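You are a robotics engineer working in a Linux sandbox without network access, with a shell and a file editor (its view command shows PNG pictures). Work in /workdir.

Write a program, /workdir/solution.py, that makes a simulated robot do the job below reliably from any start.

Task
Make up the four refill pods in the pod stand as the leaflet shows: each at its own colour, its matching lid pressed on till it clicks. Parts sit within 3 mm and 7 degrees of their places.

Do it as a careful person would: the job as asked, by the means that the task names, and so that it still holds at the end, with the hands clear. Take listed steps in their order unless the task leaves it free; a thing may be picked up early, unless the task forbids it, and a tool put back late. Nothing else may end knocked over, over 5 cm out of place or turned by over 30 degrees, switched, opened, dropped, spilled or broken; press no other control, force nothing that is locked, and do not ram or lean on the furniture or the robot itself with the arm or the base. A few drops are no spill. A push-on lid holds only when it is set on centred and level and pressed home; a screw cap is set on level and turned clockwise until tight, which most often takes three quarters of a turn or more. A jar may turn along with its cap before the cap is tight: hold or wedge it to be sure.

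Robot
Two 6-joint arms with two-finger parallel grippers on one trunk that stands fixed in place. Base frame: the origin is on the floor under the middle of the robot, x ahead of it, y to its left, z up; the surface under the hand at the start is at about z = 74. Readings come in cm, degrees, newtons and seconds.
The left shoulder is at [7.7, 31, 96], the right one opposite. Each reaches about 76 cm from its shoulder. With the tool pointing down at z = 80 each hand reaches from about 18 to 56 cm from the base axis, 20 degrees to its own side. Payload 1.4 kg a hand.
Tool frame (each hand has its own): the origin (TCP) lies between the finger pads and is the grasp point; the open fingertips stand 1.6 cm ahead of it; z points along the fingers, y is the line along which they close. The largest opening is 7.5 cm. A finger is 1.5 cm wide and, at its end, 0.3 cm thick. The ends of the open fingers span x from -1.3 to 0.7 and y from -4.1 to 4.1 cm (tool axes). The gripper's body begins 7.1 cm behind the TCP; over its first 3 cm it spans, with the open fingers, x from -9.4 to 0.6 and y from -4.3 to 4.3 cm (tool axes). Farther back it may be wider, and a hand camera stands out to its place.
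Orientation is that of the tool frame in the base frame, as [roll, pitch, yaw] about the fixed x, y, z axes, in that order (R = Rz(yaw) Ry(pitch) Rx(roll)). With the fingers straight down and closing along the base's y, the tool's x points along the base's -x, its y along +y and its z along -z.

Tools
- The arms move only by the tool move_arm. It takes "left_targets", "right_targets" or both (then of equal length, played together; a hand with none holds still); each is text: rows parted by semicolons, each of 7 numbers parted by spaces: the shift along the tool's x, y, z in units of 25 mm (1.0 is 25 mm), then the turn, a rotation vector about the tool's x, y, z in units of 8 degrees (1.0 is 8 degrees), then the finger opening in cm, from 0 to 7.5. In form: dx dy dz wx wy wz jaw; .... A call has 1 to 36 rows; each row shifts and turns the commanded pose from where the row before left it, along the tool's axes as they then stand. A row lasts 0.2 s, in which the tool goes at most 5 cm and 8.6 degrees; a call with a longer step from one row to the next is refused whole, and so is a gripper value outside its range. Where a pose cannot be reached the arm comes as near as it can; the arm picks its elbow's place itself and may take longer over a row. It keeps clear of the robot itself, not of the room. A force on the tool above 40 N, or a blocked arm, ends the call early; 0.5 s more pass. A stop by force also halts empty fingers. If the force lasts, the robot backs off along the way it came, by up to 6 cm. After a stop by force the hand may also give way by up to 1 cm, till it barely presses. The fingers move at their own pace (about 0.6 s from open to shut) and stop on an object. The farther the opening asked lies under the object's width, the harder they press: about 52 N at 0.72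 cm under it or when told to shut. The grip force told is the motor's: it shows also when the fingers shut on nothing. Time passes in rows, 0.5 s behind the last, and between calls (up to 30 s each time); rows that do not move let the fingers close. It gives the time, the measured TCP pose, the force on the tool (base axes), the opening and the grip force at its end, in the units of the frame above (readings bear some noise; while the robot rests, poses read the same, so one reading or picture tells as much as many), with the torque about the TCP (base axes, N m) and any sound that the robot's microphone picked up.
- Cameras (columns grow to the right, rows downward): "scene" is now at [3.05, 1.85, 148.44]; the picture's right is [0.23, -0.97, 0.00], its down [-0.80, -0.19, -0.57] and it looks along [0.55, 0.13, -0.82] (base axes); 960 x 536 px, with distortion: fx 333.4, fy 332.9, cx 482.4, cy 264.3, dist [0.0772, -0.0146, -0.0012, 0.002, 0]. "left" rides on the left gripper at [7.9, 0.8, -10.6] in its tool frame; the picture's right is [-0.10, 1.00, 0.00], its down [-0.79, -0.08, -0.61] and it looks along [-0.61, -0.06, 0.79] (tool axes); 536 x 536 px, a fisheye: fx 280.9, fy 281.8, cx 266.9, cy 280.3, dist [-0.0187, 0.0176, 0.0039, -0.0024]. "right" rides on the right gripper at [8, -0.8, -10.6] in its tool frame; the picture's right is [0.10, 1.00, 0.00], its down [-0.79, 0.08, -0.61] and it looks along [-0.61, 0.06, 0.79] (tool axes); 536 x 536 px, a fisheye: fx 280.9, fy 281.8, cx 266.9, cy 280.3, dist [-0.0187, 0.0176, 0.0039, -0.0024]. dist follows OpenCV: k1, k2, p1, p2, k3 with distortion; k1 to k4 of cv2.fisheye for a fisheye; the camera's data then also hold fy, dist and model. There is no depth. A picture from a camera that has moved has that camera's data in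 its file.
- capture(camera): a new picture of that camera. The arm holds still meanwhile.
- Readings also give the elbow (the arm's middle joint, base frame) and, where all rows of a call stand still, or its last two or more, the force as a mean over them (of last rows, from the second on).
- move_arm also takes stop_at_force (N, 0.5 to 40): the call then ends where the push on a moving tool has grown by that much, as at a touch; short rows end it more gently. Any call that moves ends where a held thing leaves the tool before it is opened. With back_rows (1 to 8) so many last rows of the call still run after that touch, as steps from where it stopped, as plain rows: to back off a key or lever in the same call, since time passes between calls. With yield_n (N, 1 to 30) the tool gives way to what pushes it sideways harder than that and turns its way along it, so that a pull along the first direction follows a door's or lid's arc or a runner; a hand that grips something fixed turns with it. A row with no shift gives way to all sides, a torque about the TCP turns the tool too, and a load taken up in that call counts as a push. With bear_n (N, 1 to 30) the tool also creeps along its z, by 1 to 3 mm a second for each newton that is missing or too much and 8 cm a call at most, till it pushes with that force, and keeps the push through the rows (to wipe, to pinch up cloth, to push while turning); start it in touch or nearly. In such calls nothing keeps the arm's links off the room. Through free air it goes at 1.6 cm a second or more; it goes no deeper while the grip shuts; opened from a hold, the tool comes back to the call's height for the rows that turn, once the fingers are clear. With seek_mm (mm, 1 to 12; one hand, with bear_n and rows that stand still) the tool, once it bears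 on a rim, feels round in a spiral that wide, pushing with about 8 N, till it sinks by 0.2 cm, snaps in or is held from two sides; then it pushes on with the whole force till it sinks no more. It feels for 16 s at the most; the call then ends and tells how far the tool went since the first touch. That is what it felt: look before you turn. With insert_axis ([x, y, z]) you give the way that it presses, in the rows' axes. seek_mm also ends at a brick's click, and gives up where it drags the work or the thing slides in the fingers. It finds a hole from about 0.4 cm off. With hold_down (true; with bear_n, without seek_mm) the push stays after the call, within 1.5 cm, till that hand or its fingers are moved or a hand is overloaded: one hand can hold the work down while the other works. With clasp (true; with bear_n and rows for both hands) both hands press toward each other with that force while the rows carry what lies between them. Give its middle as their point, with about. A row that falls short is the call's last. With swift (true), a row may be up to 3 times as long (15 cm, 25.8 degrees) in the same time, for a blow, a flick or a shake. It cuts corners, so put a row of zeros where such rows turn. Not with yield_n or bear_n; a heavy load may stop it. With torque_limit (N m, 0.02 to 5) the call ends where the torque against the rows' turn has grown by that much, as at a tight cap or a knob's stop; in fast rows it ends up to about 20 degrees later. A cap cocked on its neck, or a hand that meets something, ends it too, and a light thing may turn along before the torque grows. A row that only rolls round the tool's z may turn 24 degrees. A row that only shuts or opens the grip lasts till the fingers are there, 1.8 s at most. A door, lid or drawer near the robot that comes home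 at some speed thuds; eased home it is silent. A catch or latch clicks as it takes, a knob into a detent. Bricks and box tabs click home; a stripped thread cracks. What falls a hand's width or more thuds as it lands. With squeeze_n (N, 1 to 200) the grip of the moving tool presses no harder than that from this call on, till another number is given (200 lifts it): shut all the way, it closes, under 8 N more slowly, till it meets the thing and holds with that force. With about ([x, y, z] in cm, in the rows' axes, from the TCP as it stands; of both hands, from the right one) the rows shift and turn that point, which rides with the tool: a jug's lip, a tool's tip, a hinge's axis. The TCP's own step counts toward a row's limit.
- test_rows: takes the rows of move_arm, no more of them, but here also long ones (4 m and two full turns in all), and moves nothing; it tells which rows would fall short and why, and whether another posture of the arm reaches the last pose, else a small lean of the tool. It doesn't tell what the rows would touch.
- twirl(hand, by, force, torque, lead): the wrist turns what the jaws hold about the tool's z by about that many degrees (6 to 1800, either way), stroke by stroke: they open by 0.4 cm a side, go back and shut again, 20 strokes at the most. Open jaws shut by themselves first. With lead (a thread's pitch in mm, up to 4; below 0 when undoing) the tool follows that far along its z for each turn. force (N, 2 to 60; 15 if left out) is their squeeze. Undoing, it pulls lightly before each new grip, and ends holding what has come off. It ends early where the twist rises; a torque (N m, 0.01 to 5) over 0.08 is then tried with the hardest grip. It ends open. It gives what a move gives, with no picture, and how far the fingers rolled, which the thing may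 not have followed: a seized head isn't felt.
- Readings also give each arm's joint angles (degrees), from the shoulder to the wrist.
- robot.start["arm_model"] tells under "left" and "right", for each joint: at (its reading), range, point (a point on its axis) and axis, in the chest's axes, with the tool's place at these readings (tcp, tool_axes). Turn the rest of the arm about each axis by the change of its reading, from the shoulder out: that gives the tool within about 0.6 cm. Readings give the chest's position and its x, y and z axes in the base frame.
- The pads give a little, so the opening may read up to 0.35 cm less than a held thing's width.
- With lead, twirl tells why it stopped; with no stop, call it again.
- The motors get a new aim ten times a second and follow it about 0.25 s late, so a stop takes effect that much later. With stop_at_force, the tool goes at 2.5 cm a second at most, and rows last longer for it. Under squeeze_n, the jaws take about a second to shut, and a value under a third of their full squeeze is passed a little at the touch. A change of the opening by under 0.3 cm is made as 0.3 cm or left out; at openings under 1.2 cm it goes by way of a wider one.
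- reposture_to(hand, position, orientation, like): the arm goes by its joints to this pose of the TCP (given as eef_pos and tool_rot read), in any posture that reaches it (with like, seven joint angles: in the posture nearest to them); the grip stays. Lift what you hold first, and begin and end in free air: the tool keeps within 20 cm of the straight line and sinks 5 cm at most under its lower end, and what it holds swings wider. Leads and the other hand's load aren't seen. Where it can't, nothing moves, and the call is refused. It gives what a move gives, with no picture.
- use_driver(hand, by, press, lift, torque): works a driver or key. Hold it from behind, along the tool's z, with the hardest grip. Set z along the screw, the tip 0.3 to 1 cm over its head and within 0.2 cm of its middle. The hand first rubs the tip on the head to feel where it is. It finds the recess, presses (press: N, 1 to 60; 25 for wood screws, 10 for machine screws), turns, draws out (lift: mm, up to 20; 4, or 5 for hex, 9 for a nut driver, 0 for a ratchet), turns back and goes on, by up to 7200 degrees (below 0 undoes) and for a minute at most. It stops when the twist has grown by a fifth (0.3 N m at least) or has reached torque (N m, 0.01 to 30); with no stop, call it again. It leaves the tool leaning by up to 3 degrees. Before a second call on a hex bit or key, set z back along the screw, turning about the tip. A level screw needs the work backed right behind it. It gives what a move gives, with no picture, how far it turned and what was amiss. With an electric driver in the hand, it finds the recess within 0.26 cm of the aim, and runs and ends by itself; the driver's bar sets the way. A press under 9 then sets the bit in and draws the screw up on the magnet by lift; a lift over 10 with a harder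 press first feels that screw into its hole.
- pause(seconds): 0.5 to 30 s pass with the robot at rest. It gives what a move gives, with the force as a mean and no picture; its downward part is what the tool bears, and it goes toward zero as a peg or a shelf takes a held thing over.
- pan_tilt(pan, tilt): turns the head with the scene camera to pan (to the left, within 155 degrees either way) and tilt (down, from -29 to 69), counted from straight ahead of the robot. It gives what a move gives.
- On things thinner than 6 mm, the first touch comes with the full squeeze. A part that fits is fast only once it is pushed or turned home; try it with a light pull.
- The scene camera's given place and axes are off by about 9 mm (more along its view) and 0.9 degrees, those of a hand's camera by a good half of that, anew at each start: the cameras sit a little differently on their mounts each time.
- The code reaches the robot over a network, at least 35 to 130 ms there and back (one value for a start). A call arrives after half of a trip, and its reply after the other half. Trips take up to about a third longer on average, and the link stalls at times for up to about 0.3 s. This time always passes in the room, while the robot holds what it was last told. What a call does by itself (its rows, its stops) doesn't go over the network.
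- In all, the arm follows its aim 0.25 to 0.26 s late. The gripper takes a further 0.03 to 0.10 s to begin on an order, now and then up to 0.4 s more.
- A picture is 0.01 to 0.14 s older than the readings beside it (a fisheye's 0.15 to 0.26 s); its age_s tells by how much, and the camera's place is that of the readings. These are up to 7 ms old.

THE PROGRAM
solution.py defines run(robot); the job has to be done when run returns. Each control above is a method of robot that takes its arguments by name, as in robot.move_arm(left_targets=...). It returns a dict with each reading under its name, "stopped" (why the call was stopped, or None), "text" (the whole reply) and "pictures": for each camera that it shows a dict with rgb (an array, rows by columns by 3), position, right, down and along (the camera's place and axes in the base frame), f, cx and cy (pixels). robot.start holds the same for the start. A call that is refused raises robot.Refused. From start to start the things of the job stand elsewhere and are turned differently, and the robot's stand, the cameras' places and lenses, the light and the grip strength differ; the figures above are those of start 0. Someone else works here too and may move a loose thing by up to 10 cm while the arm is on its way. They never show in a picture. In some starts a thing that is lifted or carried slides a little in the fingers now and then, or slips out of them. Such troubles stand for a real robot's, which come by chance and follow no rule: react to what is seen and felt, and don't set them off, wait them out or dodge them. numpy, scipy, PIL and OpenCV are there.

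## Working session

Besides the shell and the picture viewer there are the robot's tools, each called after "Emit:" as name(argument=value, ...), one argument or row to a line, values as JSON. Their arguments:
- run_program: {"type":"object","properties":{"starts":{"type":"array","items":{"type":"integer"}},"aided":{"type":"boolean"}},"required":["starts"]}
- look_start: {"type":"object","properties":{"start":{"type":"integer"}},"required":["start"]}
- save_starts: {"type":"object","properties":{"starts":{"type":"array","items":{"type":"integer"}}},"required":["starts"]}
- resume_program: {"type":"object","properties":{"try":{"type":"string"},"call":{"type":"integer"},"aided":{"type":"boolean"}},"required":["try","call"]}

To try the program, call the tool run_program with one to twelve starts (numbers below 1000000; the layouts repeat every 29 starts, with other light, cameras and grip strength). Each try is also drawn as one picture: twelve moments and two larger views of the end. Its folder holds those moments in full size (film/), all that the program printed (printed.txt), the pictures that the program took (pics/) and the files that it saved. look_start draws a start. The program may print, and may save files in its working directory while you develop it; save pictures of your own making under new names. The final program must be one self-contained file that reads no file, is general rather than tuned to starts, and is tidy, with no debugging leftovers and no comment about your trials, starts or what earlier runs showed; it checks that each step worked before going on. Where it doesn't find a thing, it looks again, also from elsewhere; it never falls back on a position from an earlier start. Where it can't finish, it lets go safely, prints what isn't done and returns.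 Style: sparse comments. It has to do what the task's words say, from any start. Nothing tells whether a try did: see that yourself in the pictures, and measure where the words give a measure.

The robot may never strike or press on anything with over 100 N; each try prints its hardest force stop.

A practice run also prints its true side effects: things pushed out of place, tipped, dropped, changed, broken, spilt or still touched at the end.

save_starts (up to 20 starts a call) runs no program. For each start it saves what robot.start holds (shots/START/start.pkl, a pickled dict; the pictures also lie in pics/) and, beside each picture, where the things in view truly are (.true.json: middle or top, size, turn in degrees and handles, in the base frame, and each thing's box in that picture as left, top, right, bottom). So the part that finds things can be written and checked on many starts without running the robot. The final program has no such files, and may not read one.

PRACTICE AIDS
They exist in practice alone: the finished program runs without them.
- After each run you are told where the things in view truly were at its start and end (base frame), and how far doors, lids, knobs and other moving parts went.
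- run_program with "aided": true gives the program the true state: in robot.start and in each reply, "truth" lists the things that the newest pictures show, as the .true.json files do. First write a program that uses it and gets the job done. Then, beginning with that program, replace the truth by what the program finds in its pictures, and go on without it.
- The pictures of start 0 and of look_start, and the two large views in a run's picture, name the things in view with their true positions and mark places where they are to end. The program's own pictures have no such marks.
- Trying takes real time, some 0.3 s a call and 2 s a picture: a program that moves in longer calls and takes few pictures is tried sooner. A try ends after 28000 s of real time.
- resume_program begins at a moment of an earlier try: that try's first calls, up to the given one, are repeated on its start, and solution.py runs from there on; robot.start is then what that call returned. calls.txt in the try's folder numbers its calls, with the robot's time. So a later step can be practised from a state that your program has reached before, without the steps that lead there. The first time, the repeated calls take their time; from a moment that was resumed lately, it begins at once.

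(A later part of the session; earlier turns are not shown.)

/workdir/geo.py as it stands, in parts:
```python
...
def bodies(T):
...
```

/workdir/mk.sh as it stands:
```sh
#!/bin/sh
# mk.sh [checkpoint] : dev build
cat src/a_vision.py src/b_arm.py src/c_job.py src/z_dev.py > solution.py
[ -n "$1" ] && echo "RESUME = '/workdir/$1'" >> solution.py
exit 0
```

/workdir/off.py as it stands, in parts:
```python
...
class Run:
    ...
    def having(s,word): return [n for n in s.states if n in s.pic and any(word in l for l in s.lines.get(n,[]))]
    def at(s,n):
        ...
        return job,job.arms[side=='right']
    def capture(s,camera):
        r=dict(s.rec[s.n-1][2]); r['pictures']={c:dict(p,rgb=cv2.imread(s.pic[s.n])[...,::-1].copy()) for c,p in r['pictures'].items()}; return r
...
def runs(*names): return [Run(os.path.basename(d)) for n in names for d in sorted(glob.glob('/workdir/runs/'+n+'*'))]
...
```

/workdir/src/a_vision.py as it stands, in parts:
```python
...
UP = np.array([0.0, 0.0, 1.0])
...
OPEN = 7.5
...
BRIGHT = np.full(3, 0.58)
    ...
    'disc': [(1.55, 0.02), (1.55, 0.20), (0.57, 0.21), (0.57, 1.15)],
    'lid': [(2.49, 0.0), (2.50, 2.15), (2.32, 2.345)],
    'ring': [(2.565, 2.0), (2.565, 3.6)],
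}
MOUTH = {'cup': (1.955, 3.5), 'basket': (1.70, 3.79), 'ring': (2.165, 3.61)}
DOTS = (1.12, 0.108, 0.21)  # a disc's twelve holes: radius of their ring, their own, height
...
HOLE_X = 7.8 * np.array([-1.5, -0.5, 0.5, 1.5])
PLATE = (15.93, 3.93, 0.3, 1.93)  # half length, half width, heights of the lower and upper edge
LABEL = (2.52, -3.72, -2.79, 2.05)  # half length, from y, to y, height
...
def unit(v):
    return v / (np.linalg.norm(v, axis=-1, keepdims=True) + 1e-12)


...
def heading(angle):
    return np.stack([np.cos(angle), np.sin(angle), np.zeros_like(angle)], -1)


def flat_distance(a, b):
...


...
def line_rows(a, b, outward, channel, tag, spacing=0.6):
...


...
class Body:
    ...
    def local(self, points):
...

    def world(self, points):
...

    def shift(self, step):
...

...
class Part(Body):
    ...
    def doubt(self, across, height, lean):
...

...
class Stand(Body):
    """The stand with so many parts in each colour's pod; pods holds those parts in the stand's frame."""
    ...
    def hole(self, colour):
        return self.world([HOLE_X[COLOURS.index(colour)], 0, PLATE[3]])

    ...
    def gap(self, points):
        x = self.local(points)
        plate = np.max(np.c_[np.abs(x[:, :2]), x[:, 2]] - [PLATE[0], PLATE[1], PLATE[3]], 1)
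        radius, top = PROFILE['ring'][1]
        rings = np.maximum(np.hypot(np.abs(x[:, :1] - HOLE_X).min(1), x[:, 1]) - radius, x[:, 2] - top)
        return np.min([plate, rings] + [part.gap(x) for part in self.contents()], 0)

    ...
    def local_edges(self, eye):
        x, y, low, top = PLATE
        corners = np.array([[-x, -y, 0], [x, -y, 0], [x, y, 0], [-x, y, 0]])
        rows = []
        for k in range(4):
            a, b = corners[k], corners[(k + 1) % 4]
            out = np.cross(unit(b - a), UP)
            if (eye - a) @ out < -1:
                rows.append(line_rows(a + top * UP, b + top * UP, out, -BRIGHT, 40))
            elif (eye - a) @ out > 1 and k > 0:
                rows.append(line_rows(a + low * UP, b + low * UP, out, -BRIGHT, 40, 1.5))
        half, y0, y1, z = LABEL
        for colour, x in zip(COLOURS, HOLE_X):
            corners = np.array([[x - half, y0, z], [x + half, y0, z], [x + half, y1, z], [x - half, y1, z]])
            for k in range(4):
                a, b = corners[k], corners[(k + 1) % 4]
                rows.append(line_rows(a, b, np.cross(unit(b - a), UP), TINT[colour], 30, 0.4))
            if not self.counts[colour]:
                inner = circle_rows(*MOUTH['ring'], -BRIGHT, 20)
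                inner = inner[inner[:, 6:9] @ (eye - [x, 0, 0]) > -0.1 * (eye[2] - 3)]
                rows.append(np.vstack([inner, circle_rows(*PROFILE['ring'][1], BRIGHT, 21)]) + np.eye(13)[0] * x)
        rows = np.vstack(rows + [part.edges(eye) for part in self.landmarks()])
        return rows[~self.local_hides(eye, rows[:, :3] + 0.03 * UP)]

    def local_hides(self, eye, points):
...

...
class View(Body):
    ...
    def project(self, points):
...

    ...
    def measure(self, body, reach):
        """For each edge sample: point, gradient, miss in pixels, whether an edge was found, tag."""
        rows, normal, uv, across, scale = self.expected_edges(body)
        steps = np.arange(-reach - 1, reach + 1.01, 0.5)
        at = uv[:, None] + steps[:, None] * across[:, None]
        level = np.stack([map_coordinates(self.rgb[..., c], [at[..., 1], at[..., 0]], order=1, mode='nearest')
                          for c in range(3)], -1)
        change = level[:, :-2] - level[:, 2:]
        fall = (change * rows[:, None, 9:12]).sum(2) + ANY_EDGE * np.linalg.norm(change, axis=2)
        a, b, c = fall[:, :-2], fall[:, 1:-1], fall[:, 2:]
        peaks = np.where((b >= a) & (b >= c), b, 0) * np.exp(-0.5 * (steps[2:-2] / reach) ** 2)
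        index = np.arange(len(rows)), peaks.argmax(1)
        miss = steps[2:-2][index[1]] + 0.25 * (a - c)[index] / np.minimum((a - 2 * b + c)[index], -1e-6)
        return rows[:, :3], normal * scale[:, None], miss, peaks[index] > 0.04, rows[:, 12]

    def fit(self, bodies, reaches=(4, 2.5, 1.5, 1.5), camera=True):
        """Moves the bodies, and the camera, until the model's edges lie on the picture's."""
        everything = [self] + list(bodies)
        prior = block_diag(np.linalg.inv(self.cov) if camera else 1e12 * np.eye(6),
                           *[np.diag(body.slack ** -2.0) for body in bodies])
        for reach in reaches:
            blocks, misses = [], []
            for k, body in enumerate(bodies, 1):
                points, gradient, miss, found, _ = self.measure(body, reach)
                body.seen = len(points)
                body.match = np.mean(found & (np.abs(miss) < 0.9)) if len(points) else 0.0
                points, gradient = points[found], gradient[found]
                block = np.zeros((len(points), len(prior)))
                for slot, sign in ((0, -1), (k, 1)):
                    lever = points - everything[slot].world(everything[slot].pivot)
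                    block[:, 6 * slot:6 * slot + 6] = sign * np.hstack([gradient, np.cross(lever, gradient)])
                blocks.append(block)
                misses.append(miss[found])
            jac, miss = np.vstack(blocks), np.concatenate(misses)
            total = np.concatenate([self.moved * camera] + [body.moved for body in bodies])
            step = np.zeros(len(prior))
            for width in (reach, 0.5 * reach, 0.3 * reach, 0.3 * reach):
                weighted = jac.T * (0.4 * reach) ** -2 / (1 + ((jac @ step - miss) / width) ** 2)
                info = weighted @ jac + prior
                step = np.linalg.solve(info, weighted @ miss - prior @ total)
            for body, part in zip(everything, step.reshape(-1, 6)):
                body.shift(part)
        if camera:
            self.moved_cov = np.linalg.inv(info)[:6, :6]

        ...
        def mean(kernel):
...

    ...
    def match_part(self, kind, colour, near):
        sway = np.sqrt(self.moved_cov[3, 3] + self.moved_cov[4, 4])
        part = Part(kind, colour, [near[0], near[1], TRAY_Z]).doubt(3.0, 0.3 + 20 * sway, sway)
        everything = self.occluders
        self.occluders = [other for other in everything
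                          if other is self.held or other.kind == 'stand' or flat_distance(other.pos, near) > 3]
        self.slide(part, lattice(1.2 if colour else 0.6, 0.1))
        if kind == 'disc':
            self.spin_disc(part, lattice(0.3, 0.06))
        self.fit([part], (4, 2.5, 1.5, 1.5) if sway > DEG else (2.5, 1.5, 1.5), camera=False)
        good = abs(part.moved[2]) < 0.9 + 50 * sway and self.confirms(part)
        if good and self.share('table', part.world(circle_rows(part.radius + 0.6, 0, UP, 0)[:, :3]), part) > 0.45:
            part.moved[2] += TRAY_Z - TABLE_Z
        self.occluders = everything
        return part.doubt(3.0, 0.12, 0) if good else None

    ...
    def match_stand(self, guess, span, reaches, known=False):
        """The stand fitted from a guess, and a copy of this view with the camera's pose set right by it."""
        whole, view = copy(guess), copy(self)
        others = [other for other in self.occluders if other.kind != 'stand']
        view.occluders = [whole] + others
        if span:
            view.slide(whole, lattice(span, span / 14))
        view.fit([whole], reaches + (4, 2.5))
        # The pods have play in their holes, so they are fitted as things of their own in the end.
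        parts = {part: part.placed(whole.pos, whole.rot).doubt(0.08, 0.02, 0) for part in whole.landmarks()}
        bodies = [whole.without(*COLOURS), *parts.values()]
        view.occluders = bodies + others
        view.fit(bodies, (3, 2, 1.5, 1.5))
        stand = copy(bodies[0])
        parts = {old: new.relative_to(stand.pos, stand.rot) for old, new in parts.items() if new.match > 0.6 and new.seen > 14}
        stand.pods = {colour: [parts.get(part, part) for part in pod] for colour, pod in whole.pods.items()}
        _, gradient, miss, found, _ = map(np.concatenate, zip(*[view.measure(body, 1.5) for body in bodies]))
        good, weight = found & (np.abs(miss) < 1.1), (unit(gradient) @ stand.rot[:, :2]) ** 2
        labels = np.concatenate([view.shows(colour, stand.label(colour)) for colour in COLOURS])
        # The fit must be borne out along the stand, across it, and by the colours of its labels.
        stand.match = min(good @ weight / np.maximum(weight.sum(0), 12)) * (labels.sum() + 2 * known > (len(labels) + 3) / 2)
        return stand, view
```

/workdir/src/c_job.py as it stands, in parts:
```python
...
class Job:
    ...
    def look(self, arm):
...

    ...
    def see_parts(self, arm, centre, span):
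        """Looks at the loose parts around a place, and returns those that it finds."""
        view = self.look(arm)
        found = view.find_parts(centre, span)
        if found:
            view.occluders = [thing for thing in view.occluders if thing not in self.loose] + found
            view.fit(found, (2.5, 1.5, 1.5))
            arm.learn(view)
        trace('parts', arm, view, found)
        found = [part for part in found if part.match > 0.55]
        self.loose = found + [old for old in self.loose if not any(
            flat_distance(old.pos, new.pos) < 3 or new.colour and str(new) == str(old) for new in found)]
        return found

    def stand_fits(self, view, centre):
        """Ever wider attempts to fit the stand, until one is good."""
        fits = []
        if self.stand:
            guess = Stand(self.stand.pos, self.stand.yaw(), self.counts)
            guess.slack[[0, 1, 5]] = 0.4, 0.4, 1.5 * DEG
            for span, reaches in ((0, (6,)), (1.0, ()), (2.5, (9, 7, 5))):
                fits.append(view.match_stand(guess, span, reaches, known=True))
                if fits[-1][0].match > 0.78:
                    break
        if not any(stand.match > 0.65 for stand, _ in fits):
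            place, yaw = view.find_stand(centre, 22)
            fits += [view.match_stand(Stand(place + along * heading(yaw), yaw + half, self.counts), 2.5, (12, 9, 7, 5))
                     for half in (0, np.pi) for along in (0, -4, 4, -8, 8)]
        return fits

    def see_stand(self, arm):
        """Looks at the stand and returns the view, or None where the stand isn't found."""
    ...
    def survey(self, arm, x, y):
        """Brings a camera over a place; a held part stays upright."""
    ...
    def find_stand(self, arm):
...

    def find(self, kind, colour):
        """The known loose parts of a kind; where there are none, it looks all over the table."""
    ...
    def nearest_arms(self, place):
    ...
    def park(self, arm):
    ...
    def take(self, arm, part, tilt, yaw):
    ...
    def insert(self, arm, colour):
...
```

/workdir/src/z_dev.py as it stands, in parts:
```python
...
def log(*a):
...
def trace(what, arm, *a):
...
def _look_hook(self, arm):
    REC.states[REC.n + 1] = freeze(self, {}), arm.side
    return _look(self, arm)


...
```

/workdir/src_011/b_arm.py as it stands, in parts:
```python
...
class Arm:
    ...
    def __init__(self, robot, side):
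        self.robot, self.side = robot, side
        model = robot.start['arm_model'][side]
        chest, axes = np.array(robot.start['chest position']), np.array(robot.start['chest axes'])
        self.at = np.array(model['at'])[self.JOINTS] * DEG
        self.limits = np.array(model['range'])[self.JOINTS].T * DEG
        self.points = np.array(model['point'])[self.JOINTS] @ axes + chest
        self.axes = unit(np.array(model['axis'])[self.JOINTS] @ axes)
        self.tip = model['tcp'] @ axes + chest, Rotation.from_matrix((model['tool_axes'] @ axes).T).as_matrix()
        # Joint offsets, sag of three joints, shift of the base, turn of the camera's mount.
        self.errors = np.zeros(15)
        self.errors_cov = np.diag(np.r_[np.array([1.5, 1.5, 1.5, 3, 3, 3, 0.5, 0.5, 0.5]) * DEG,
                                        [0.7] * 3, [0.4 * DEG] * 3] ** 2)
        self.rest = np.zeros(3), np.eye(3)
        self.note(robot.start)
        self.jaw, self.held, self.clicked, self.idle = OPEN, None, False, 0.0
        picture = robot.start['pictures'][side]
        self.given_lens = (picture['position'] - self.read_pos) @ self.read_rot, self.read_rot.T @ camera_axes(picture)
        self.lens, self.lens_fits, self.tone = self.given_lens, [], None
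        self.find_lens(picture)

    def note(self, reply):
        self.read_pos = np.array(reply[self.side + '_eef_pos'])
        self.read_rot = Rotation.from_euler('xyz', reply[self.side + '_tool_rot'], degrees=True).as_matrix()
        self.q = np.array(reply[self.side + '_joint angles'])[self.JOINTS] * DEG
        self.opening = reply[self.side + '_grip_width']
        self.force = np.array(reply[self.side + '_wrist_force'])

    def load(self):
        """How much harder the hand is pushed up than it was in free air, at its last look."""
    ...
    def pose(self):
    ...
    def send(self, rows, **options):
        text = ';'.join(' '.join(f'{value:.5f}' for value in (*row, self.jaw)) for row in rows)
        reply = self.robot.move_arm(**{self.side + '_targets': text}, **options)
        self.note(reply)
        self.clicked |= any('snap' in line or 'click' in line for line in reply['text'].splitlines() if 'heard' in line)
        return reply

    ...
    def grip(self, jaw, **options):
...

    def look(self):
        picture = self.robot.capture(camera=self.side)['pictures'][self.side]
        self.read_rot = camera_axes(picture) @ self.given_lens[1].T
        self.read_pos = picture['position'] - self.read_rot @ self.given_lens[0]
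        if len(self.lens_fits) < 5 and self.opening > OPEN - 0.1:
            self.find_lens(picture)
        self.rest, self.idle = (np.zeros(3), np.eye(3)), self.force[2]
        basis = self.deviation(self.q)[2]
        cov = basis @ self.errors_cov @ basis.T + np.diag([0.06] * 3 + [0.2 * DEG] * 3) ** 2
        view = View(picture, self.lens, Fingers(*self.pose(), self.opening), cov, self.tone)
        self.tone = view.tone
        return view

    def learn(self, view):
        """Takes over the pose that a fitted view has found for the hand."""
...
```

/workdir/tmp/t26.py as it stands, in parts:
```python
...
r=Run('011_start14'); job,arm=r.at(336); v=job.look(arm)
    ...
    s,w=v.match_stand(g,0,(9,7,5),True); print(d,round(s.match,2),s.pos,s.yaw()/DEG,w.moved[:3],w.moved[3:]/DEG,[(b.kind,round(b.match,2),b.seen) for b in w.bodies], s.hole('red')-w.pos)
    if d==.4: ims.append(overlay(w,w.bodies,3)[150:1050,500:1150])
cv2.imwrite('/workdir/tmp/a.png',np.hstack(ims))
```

```bash
cd /workdir && python3 - <<'EOF'
p='src/a_vision.py'; s=open(p).read()
s=s.replace('''        """Moves the bodies, and the camera, until the model's edges lie on the picture's."""
        everything = [self] + list(bodies)
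''','''        """Moves the bodies, and the camera, until the model's edges lie on the picture's.

        Where the first body is the stand, the others ride on it.
        """
        everything = [self] + list(bodies)
        riders = bodies[1:] if bodies[0].kind == 'stand' else []
''')
s=s.replace("for slot, sign in ((0, -1), (k, 1)):","for slot, sign in [(0, -1), (k, 1)] + [(1, 1)] * (body in riders):")
s=s.replace('''            for body, part in zip(everything, step.reshape(-1, 6)):
                body.shift(part)
''','''            base = copy(bodies[0])
            for body, part in zip(everything, step.reshape(-1, 6)):
                body.shift(part)
            for body in riders:
                body.pos = bodies[0].world(base.local(body.pos))
''')
s=s.replace("        view.fit([whole], reaches + (4, 2.5))\n","        if reaches:\n            view.fit([whole], reaches)\n")
s=s.replace("view.fit(bodies, (3, 2, 1.5, 1.5))\n        stand = copy","view.fit(bodies, (6, 4, 2.5, 1.5, 1.5))\n        stand = copy")
s=s.replace("out, -BRIGHT, 40, 1.5))","out, -BRIGHT, 40, 1.0))")
s=s.replace("TINT[colour], 30, 0.4))","TINT[colour], 30, 0.22 if k % 2 else 0.4))")
s=s.replace("miss, peaks[index] > 0.04, rows[:, 12]","miss, peaks[index] > np.where(rows[:, 12] < 30, 0.04, 0.1), rows[:, 12]")
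s=s.replace("'basket': (1.70, 3.79)","'basket': (1.71, 3.79)")
s=s.replace('''        return part.doubt(3.0, 0.12, 0) if good else None''','''        return part.doubt(3.0, 1.0 if kind == 'basket' else 0.12, 0) if good else None''')
open(p,'w').write(s)
p='src/c_job.py'; s=open(p).read()
s=s.replace("((0, (6,)), (1.0, ()), (2.5, (9, 7, 5)))","((0, ()), (1.0, ()), (2.5, (9, 7)))").replace("(12, 9, 7, 5)","(12, 9, 7)")
s=s.replace('''            arm.learn(view)
        trace('parts' ''','''XX''')
s=s.replace('''            arm.learn(view)
        trace('parts', arm, view, found)
''','''            arm.learn(view)
        trace('parts', arm, view, found)
        for part in found:
            if part.kind == 'basket':  # its rim mirrors the dark hand, so its size says little of its distance
                ray = part.world(part.pivot) - view.pos
                part.pos = part.pos - ray * part.moved[2] / ray[2]
''')
open(p,'w').write(s)
p='src/b_arm.py'; s=open(p).read()
s=s.replace('''    def look(self):
''','''    def look(self):
        self.note(self.robot.pause(seconds=0.5))
''')
s=s.replace('''        self.force = np.array(reply[self.side + '_wrist_force'])
''','''        self.force = np.array(reply[self.side + '_wrist_force'])
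        self.clicked |= any('snap' in line or 'click' in line for line in reply.get('text', '').splitlines() if 'heard' in line)
''')
s=s.replace('''        self.note(reply)
        self.clicked |= any('snap' in line or 'click' in line for line in reply['text'].splitlines() if 'heard' in line)
''','''        self.note(reply)
''')
s=s.replace('''        self.note(robot.start)
        self.jaw, self.held, self.clicked, self.idle = OPEN, None, False, 0.0
''','''        self.jaw, self.held, self.clicked, self.idle = OPEN, None, False, 0.0
        self.note(robot.start)
''')
open(p,'w').write(s)
p='off.py'; s=open(p).read()
s=s.replace("    def capture(s,camera):","    def pause(s,seconds):\n        return next(r[2] for r in s.rec[:s.n][::-1] if 'left_eef_pos' in r[2])\n    def capture(s,camera):")
open(p,'w').write(s)
p='src/z_dev.py'; s=open(p).read()
s=s.replace("REC.states[REC.n + 1]","REC.states[REC.n + 2]")
open(p,'w').write(s)
EOF
./mk.sh; sed -i 's/(9,7,5)/()/' tmp/t26.py; python3 tmp/t26.py | cut -c1-330; export OMP_NUM_THREADS=1 OPENBLAS_NUM_THREADS=1; (python3 tmp/t21.py 011_start1 > tmp/o1.txt &  python3 tmp/t21.py 011_start2 011_start5 011_start6 011_start8 011_start9 010_start0 010_start4 010_start21 > tmp/o2.txt; wait); cat tmp/o1.txt tmp/o2.txt | grep -v "[0-9] basket"
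```

```text
[0.28 0.26 0.07 0.23 0.23 0.68] [47.59 18.99 74.  ]
0 0.76 [48.49 18.97 74.  ] 61.48147979140438 [-0.07 -0.01  0.05] [-0.38  0.12  0.28] [('stand', np.float64(0.89), 62), ('cup', np.float64(0.35), 17), ('basket', np.float64(0.69), 13), ('lid', np.float64(0.84), 51), ('lid', np.float64(0.9), 60), ('lid', np.float64(0.78), 23)] [  7.93   8.63 -16.63]
0.4 0.69 [48.55 19.08 74.  ] 61.45242062928957 [-0.02  0.09  0.04] [-0.31  0.08  0.29] [('stand', np.float64(0.89), 63), ('cup', np.float64(0.31), 16), ('basket', np.float64(0.33), 3), ('lid', np.float64(0.81), 53), ('lid', np.float64(0.9), 60), ('lid', np.float64(0.7), 23)] [  7.94   8.65 -16.61]
0.8 0.78 [48.73 19.4  73.99] 61.32700739175773 [-0.03  0.11  0.08] [-0.04  0.06  0.23] [('stand', np.float64(0.89), 62), ('cup', np.float64(0.5), 10), ('basket', 0.0, 0), ('lid', np.float64(0.76), 55), ('lid', np.float64(0.93), 61), ('lid', np.float64(0.7), 23)] [  8.12   9.   -16.61]
0 0.78 [48.39 18.98 74.  ] 61.74374632840029 [-0.14  0.01  0.1 ] [-0.69  0.07  0.52] [('stand', np.float64(0.87), 39), ('cup', np.float64(0.5), 16), ('basket', np.float64(0.82), 11), ('lid', np.float64(0.84), 50), ('lid', np.float64(0.93), 60), ('lid', np.float64(0.83), 24)] [  7.93   8.58 -16.71]
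0.4 0.74 [48.48 19.16 74.  ] 61.796682866479344 [-0.04  0.17  0.1 ] [-0.65  0.11  0.5 ] [('stand', np.float64(0.9), 61), ('cup', np.float64(0.25), 16), ('basket', 0.0, 0), ('lid', np.float64(0.78), 54), ('lid', np.float64(0.92), 60), ('lid', np.float64(0.83), 23)] [  7.92   8.59 -16.71]
0.8 0.79 [48.65 19.51 74.  ] 61.69053945861416 [-0.03  0.17  0.16] [-0.18  0.33  0.54] [('stand', np.float64(0.89), 61), ('cup', np.float64(0.78), 9), ('basket', 0.0, 0), ('lid', np.float64(0.71), 56), ('lid', np.float64(0.95), 61), ('lid', np.float64(0.78), 23)] [  8.02   9.03 -16.73]
011_start11 289 lid [-0.27 -0.05  0.11] m 0.94 0.00 lean 1.0 2
011_start11 296 lid [-0.24  0.    0.11] m 0.96 0.00 lean 9.2 10
011_start12 376 lid [ 0.15 -0.09 -0.05] m 0.90 0.00 lean 2.2 1
011_start14 336 lid [0.38 0.01 0.06] m 0.78 0.00 lean 0.7 1
011_start18 250 lid [-0.23 -0.02  0.14] m 0.87 0.00 lean 0.9 0
011_start18 252 lid [-0.21 -0.06  0.17] m 0.84 0.00 lean 0.1 1
011_start19 257 lid [ 0.47 -0.09  0.3 ] m 0.87 0.00 lean 1.6 1
011_start19 298 lid [-0.18  0.11  0.16] m 0.92 0.00 lean 0.7 0
basket 29 mean [-0.201, -0.022, 0.176] sd [0.124, 0.043, 0.129]
disc 30 mean [0.05, 0.003, -0.052] sd [0.058, 0.047, 0.045]
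lid 27 mean [-0.02, -0.006, 0.071] sd [0.16, 0.056, 0.075]
011_start2 235 lid [-0.18 -0.05  0.1 ] m 0.85 0.00 lean 0.8 1
011_start2 259 lid [ 0.15 -0.08  0.35] m 0.90 0.00 lean 0.5 1
011_start5 249 lid [-0.17 -0.05 -0.03] m 0.87 0.00 lean 1.5 0
011_start6 270 lid [-0.18  0.03  0.04] m 0.87 0.00 lean 1.3 1
011_start6 477 lid [-0.2   0.01  0.27] m 0.55 0.00 lean 0.1 1
011_start6 479 no stand
011_start8 166 disc [0.25 0.05 0.16] m 0.92 0.00 lean 0.3 0
011_start9 148 disc [-0.17  0.07 -0.21] m 0.86 0.00 lean 0.5 0
011_start9 213 disc [ 0.16 -0.08  0.09] m 0.82 0.00 lean 1.3 1
011_start9 222 disc [ 0.13 -0.15  0.25] m 0.82 0.00 lean 0.1 1
basket 31 mean [-0.19, -0.004, 0.178] sd [0.122, 0.041, 0.111]
disc 32 mean [0.029, 0.011, 0.036] sd [0.084, 0.057, 0.09]
lid 27 mean [-0.052, -0.021, 0.065] sd [0.09, 0.051, 0.09]
```

```bash
cd /workdir && sed -i 's/if d==.4: ims/if d!=.4 and not loose: ims/; s/\[150:1050,500:1150\]/[100:1150,500:1150]/' tmp/t26.py && python3 tmp/t26.py >/dev/null
```

```text
(no output)
```

View /workdir/tmp/a.png

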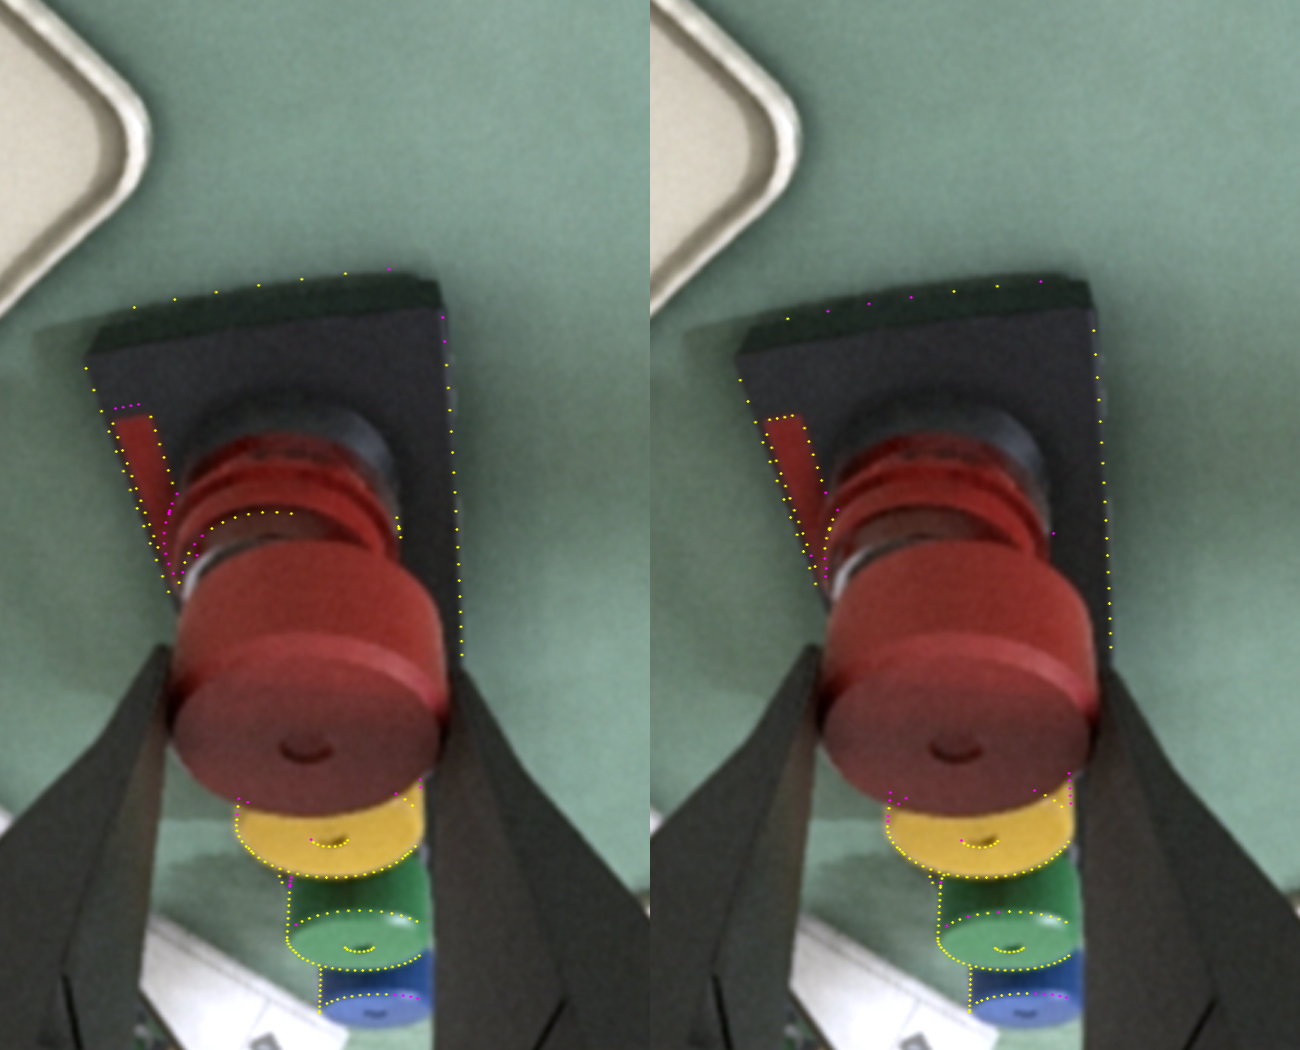

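```bash
cd /workdir && cat > tmp/t27.py <<'EOF'
import sys; sys.path.insert(0,'/workdir')
from off import *
import collections
le=Stand.local_edges
def nolow(self,eye):
    e=le(self,eye); return e[~((e[:,12]==40)&(e[:,2]<1))]
def probe(self,eye):
    x,y,low,top=PLATE; corners=np.array([[-x,-y,0],[x,-y,0],[x,y,0],[-x,y,0]]); rows=[np.zeros((0,13))]
    for k in range(4):
        a,b=corners[k],corners[(k+1)%4]; out=np.cross(unit(b-a),UP)
        if (eye-a)@out>1:
            rows+=[line_rows(a+top*UP,b+top*UP,out,BRIGHT,k),line_rows(a+low*UP,b+low*UP,out,-BRIGHT,4+k)]
        elif (eye-a)@out<-1: rows+=[line_rows(a+top*UP,b+top*UP,out,-BRIGHT,8+k)]
    rows=np.vstack(rows); return rows[~self.local_hides(eye,rows[:,:3]+.03*UP)]
S=collections.defaultdict(list)
for r in runs(*sys.argv[1:]):
    for n in r.having('stand')[1::3]:
        job,arm=r.at(n); Stand.local_edges=nolow; v=job.see_stand(arm)
        if v is None or job.stand.match<.8: continue
        Stand.local_edges=probe; P,g,m,f,t=v.measure(job.stand,4)
        for k in np.unique(t):
            if (t==k).sum()>3: S[int(k)].append((np.median((m/np.linalg.norm(g,axis=1))[t==k]),np.mean((f&(abs(m)<1.1))[t==k])))
for k in sorted(S): a=np.array(S[k]); print(['near top','near low','far top'][k//4],k%4,len(a),'res',np.percentile(a[:,0],[5,25,50,75,95]),'good',np.percentile(a[:,1],[10,50]))
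EOF
export OMP_NUM_THREADS=1 OPENBLAS_NUM_THREADS=1; (python3 tmp/t27.py 011_start1 > tmp/o1.txt &  python3 tmp/t27.py 011_start2 011_start5 011_start6 011_start8 011_start9 010_start0 010_start4 010_start21 > tmp/o2.txt; wait); cat tmp/o1.txt tmp/o2.txt
```

```text
near top 0 8 res [-0.22 -0.21 -0.13  0.2   0.22] good [0. 0.]
near top 1 8 res [-0.16 -0.03 -0.    0.02  0.04] good [0.11 1.  ]
near top 2 11 res [-0.02  0.01  0.01  0.02  0.03] good [0.83 0.9 ]
near top 3 10 res [-0.22 -0.06 -0.04 -0.01 -0.  ] good [0.   0.77]
near low 0 8 res [-0.16 -0.14 -0.08 -0.07 -0.06] good [0.01 0.73]
near low 1 8 res [-0.15 -0.04 -0.01  0.    0.02] good [0.35 0.85]
near low 2 11 res [-0.03 -0.    0.    0.01  0.13] good [0.74 0.92]
near low 3 10 res [-0.2  -0.15 -0.03 -0.    0.15] good [0.   0.81]
far top 0 63 res [-0.02  0.01  0.02  0.02  0.03] good [0.94 1.  ]
far top 1 26 res [-0.09 -0.02 -0.    0.01  0.03] good [0.72 1.  ]
far top 2 73 res [-0.02 -0.01  0.    0.01  0.01] good [0.93 1.  ]
far top 3 15 res [-0.04 -0.02  0.    0.01  0.02] good [0.94 1.  ]
near top 0 11 res [-0.24 -0.24 -0.23 -0.23 -0.17] good [0.03 0.04]
near top 1 8 res [-0.07 -0.02 -0.01 -0.01  0.03] good [0.45 0.81]
near top 2 40 res [-0.35 -0.22 -0.05  0.    0.05] good [0.  0.1]
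near top 3 6 res [-0.08 -0.07 -0.05 -0.01  0.09] good [0.19 0.46]
near low 0 11 res [-0.31 -0.28 -0.27  0.21  0.25] good [0.   0.03]
near low 1 8 res [-0.03 -0.    0.01  0.03  0.04] good [0.85 1.  ]
near low 2 40 res [-0.15 -0.08 -0.03  0.    0.02] good [0.19 0.81]
near low 3 6 res [-0.25 -0.23 -0.22  0.03  0.16] good [0.   0.04]
far top 0 75 res [-0.01  0.01  0.01  0.02  0.03] good [0.9 1. ]
far top 1 28 res [-0.05 -0.02 -0.    0.01  0.03] good [1. 1.]
far top 2 32 res [-0.02 -0.    0.    0.01  0.01] good [0.9 1. ]
far top 3 36 res [-0.05 -0.01 -0.01  0.03  0.14] good [0.54 1.  ]
```

```bash
cd /workdir && python3 - <<'EOF'
p='src/a_vision.py'; s=open(p).read()
s=s.replace('''            elif (eye - a) @ out > 1 and k > 0:
                rows.append(line_rows(a + low * UP, b + low * UP, out, -BRIGHT, 40, 1.0))
''','')
s=s.replace("PLATE = (15.93, 3.93, 0.3, 1.93)  # half length, half width, heights of the lower and upper edge","PLATE = (15.93, 3.93, 1.93)  # half length, half width, height")
s=s.replace("x, y, low, top = PLATE","x, y, top = PLATE").replace("[PLATE[0], PLATE[1], PLATE[3]]","PLATE").replace("PLATE[3]","PLATE[2]")
open(p,'w').write(s)
EOF
./mk.sh; export OMP_NUM_THREADS=1 OPENBLAS_NUM_THREADS=1; (python3 tmp/t21.py 011_start1 > tmp/o1.txt &  python3 tmp/t21.py 011_start2 011_start5 011_start6 011_start8 011_start9 010_start0 010_start4 010_start21 > tmp/o2.txt; wait); cat tmp/o1.txt tmp/o2.txt | grep -v "[0-9] basket"; (python3 tmp/t5.py 010_start13 010_start25 010_start4 > tmp/o1.txt &  python3 tmp/t5.py 011_start19 011_start14 011_start9 > tmp/o2.txt; wait); cat tmp/o1.txt tmp/o2.txt | cut -c1-150 | tail -40
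```

```text
011_start11 289 lid [-0.27 -0.05  0.11] m 0.94 0.00 lean 1.0 2
011_start11 296 lid [-0.24  0.    0.11] m 0.96 0.00 lean 9.2 10
011_start18 250 lid [-0.23 -0.02  0.14] m 0.87 0.00 lean 0.9 0
011_start18 252 lid [-0.21 -0.06  0.17] m 0.84 0.00 lean 0.1 1
011_start19 257 lid [ 0.47 -0.09  0.3 ] m 0.87 0.00 lean 1.6 1
011_start19 298 lid [-0.18  0.11  0.16] m 0.92 0.00 lean 0.7 0
basket 29 mean [-0.201, -0.022, 0.177] sd [0.125, 0.043, 0.13]
disc 30 mean [0.051, 0.003, -0.052] sd [0.057, 0.046, 0.045]
lid 27 mean [-0.031, -0.009, 0.071] sd [0.141, 0.057, 0.074]
011_start2 259 lid [ 0.18 -0.08  0.34] m 0.89 0.00 lean 0.6 1
011_start5 249 lid [-0.17 -0.05 -0.03] m 0.87 0.00 lean 1.5 0
011_start6 270 lid [-0.18  0.03  0.04] m 0.87 0.00 lean 1.3 1
011_start6 477 lid [-0.17  0.02  0.21] m 0.75 0.00 lean 0.2 1
011_start6 479 lid [-0.19  0.03  0.2 ] m 0.70 0.00 lean 0.5 1
011_start8 166 disc [0.26 0.05 0.15] m 0.92 0.00 lean 0.3 0
011_start9 148 disc [-0.17  0.07 -0.21] m 0.86 0.00 lean 0.5 0
011_start9 213 disc [ 0.16 -0.08  0.09] m 0.82 0.00 lean 1.3 1
011_start9 222 disc [ 0.13 -0.15  0.25] m 0.82 0.00 lean 0.1 1
basket 31 mean [-0.185, -0.003, 0.169] sd [0.122, 0.041, 0.109]
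disc 32 mean [0.031, 0.01, 0.032] sd [0.086, 0.057, 0.089]
lid 28 mean [-0.054, -0.019, 0.063] sd [0.092, 0.051, 0.087]
010_start13 340 [2, 3, 3, 3] 0.67(0.00) 0.67(0.00) 0.67(0.00)
010_start13 34 [0.67 0.77 0.88] global 4 4
010_start25 248 [3, 3, 3, 2] 0.61(0.53) 0.83(0.00)
010_start25 40 [0.83 0.86 0.94] global 5 6
010_start4 33 [0.81 0.83 0.93] global 4 5
011_start19 35 [0.77 0.86 0.9 ] global 3 4
011_start14 147 [2, 2, 2, 2] 0.74(0.13) 0.94(0.00)
011_start14 35 [0.84 0.87 0.93] global 7 7
011_start9 34 [0.76 0.82 0.86] global 2 5
```

```bash
cd /workdir && sed -i "s/'lid': \[(2.49, 0.0), (2.50, 2.15), (2.32, 2.345)\]/'lid': [(2.505, 0.0), (2.51, 2.15), (2.33, 2.345)]/" src/a_vision.py && ./mk.sh && python3 tmp/t6.py 011_start2 80 90 | cut -c1-250; sed -n 74,84p runs/011_start2/debug.txt | cut -c1-200; cat > tmp/t28.py <<'EOF'
import sys; sys.path.insert(0,'/workdir')
from off import *
r=Run('011_start2'); ims=[]
for n in sorted(r.pic):
    if n<83: continue
    T=[t for t in r.rec[n-1][2].get('truth',[]) if t['name']=='coffee basket' and t['tilt']>60]
    if T and len(ims)<4:
        job,arm=r.at(n); v=job.look(arm); c=v.project(np.array(T[0]['centre'])); print(n,T[0],v.pos)
        im=cv2.copyMakeBorder(cv2.imread(r.pic[n]),99,99,99,99,0); x,y=c.astype(int)+99; ims.append(cv2.resize(im[y-55:y+55,x-55:x+55],None,fx=4,fy=4,interpolation=cv2.INTER_CUBIC))
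cv2.imwrite('/workdir/tmp/a.png',np.hstack(ims))
EOF
python3 tmp/t28.py | cut -c1-250
```

```text
80 2 cmd [ 0.1   0.19 -0.42] got  pos [51.17 47.77 79.32] F [0.3, -1.1, 0.7] w 5.22 
81 2 cmd [0. 0. 0.] got [ 0.06  0.03 -0.11] pos [51.23 47.8  79.21] F [0.3, 0.1, 0.9] w 3.67 
82 18 cmd [  0.73 -36.11   5.9 ] got [-1.25 -6.02  6.62] pos [49.98 41.78 85.83] F [0.4, -0.3, 0.0] w 0.47 stopped in row 6 (left hand): the held thing left the tool; the commanded pose is now the measured one
83 3 cmd [-0. -0.  4.] got [0.1  0.04 3.87] pos [50.08 41.82 89.7 ] F [-0.1, -0.9, -1.6] w 0.0 
84 3 cmd [-0.37 -0.12  3.5 ] got [-0.3  -0.11  3.48] pos [49.78 41.71 93.18] F [0.5, 0.2, -0.8] w 7.5 
85 capture []
86 9 cmd [ -9.51  11.95 -10.82] got [ -6.81  13.77 -10.56] pos [42.97 55.48 82.62] F [0.1, -0.2, 0.4] w 5.09 
87 capture [('basket', [42.9, 55.2, 76.3], 0)]
88 4 cmd [-0.51  0.01 -2.82] got [-0.51  0.04 -2.84] pos [42.46 55.52 79.78] F [0.3, -0.2, 0.7] w 5.09 
89 2 cmd [-0.02  0.03 -0.47] got [-0.02 -0.02 -0.41] pos [42.44 55.5  79.37] F [0.0, -0.5, 0.6] w 5.09 
90 2 cmd [0. 0. 0.] got [ 0.07  0.09 -0.06] pos [42.51 55.59 79.31] F [2.0, 1.6, 2.0] w 3.67 
#76 PLAN left basket [51.57 48.09 74.33] -> yellow tilt 8.0 swing 0.0 t None
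#78 parts left moved [-0.04  0.02 -0.06] [-0.29 -0.04 -0.03] | basket 43.7 40.8 74.36 m1.00; basket 43.0 55.4 74.59 m0.98; basket 51.4 47.9 74.43 m0.90
#79 settle [-0.1  -0.19 -0.08] F [1.  1.3 0.4] w 5.22
#80 settle [-0.04 -0.02  0.07] F [ 0.3 -1.1  0.7] w 5.22
#81 grip 3.67 13.6
   #82 ['stopped in row 6 (left hand): the held thing left the tool; the commanded pose is now the measured one']
#83 TROUBLE the basket slipped out of the hand
#85 parts left moved [ 0.04 -0.   -0.1 ] [-0.26 -0.08  0.01] | basket 43.3 55.6 74.63 m1.00; basket 44.0 40.8 74.52 m0.90

#85 PLAN left basket [43.3  55.57 74.63] -> yellow tilt 8.0 swing 0.0 t None
#87 parts left moved [-0.    0.01 -0.05] [-0.05  0.02 -0.  ] | basket 42.7 55.6 74.57 m0.76
85 {'name': 'coffee basket', 'centre': [50.3, 51.6, 76.1], 'size': [3.7, 3.7, 3.8], 'yaw': 14.0, 'tilt': 83, 'foot_top_z': [73.8, 78.5]} [ 40.53  39.63 101.25]
87 {'name': 'coffee basket', 'centre': [50.3, 51.6, 76.1], 'size': [3.7, 3.7, 3.8], 'yaw': 14.0, 'tilt': 83, 'foot_top_z': [73.8, 78.5]} [35.35 50.56 91.26]
92 {'name': 'coffee basket', 'centre': [50.3, 51.6, 76.1], 'size': [3.7, 3.7, 3.8], 'yaw': 14.0, 'tilt': 83, 'foot_top_z': [73.8, 78.5]} [34.81 16.19 94.21]
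101 {'name': 'coffee basket', 'centre': [50.3, 51.6, 76.1], 'size': [3.7, 3.7, 3.8], 'yaw': 14.0, 'tilt': 83, 'foot_top_z': [73.8, 78.5]} [34.89 16.38 93.47]
```

View /workdir/tmp/a.png

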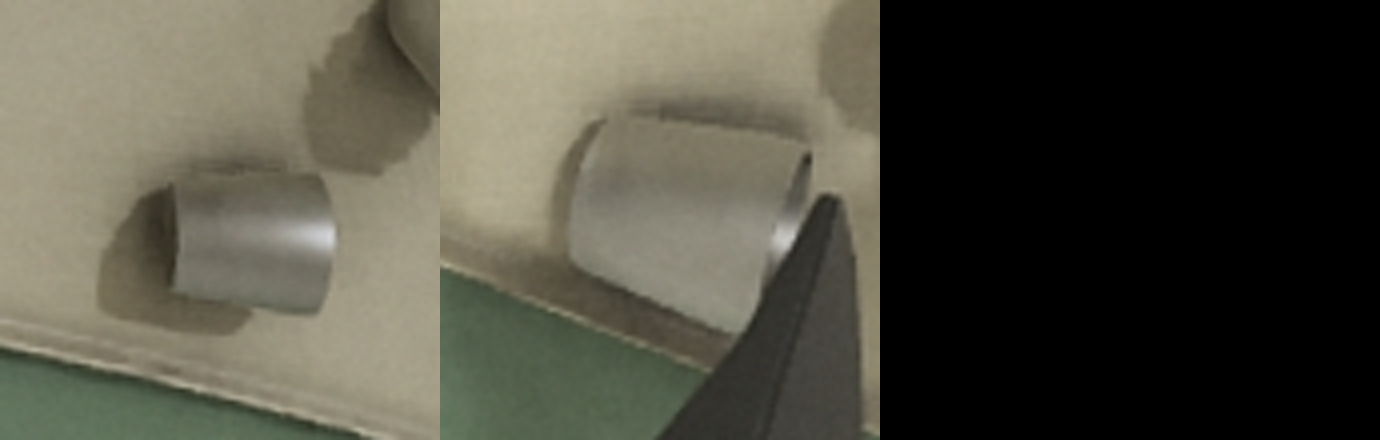

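```bash
cd /workdir && cat > src/y_drops.py <<'EOF'


def let_fall(job, arm, rng):
    pos, rot = arm.pose()
    h = rng.uniform(5.0, 8.0)
    way = heading(rng.uniform(0, 2 * np.pi)) * rng.uniform(0, 1.5)
    up = np.r_[UP * h / 3 @ arm.read_rot / 2.5, 0, 0, 0]
    side = np.r_[way @ arm.read_rot / 2.5, rng.normal(0, 0.4, 3)]
    w = arm.opening + 0.6
    rows = [(*up, 0)] * 3 + [(*(side * [1, 1, 1, 0.5, 0.5, 0.5]), 0)] * 2 + [(*(side * [1, 1, 1, 0.5, 0.5, 0.5]), w)] * 2 + [(0,) * 6 + (w,)] * 2
    arm.note(arm.robot.move_arm(**{arm.side + '_targets': ';'.join(' '.join('%.4f' % v for v in row) for row in rows)}))
    arm.grip(0.0)


def _drops(self):
    rng = np.random.default_rng(int(self.arms[0].read_pos[0] * 1000))
    self.find_stand(self.active)
    for kinds in (('cup', 'basket'), ('lid', 'disc')):
        self.find(kinds[0], 'red')
        for part in [p for p in self.loose if p.kind in kinds]:
            try:
                part = next((p for p in self.loose if str(p) == str(part) and flat_distance(p.pos, part.pos) < 2), None)
                arm = part and self.nearest_arms(part.pos)[0]
                plan = part and self.plan(arm, part, part)
                if not plan:
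                    continue
                self.take(arm, part, *plan)
                let_fall(self, arm, rng)
                arm.held, arm.jaw = None, OPEN
                place = part.pos[:2]
                log('#%d' % REC.n, 'DROP', str(part), part.pos)
                self.see_parts(arm, self.survey(arm, *place), 20)
            except Trouble as t:
                log('TROUBLE', t)
        arm = self.active
        x, y = (46, 50) if kinds[0] == 'cup' else (46, -19)
        for dx, dy in ((-6, 0), (0, 9), (0, -9), (6, 0)):
            self.survey(arm, x + dx, y + dy)
            self.see_parts(arm, np.array([x, y, 0]), 20)
    self.park(self.active)


if MODE == 'drops':
    Job.work = _drops
EOF
cat > mk.sh <<'EOF'
#!/bin/sh
# [MODE=drops] mk.sh [checkpoint] : dev build
cat src/a_vision.py src/b_arm.py src/c_job.py src/z_dev.py > solution.py
echo "MODE = '$MODE'" >> solution.py
cat src/y_drops.py >> solution.py
[ -n "$1" ] && echo "RESUME = '/workdir/$1'" >> solution.py
exit 0
EOF
MODE=drops ./mk.sh; python3 -c "
import ast;ast.parse(open('solution.py').read())"
```

```text
(no output)
```

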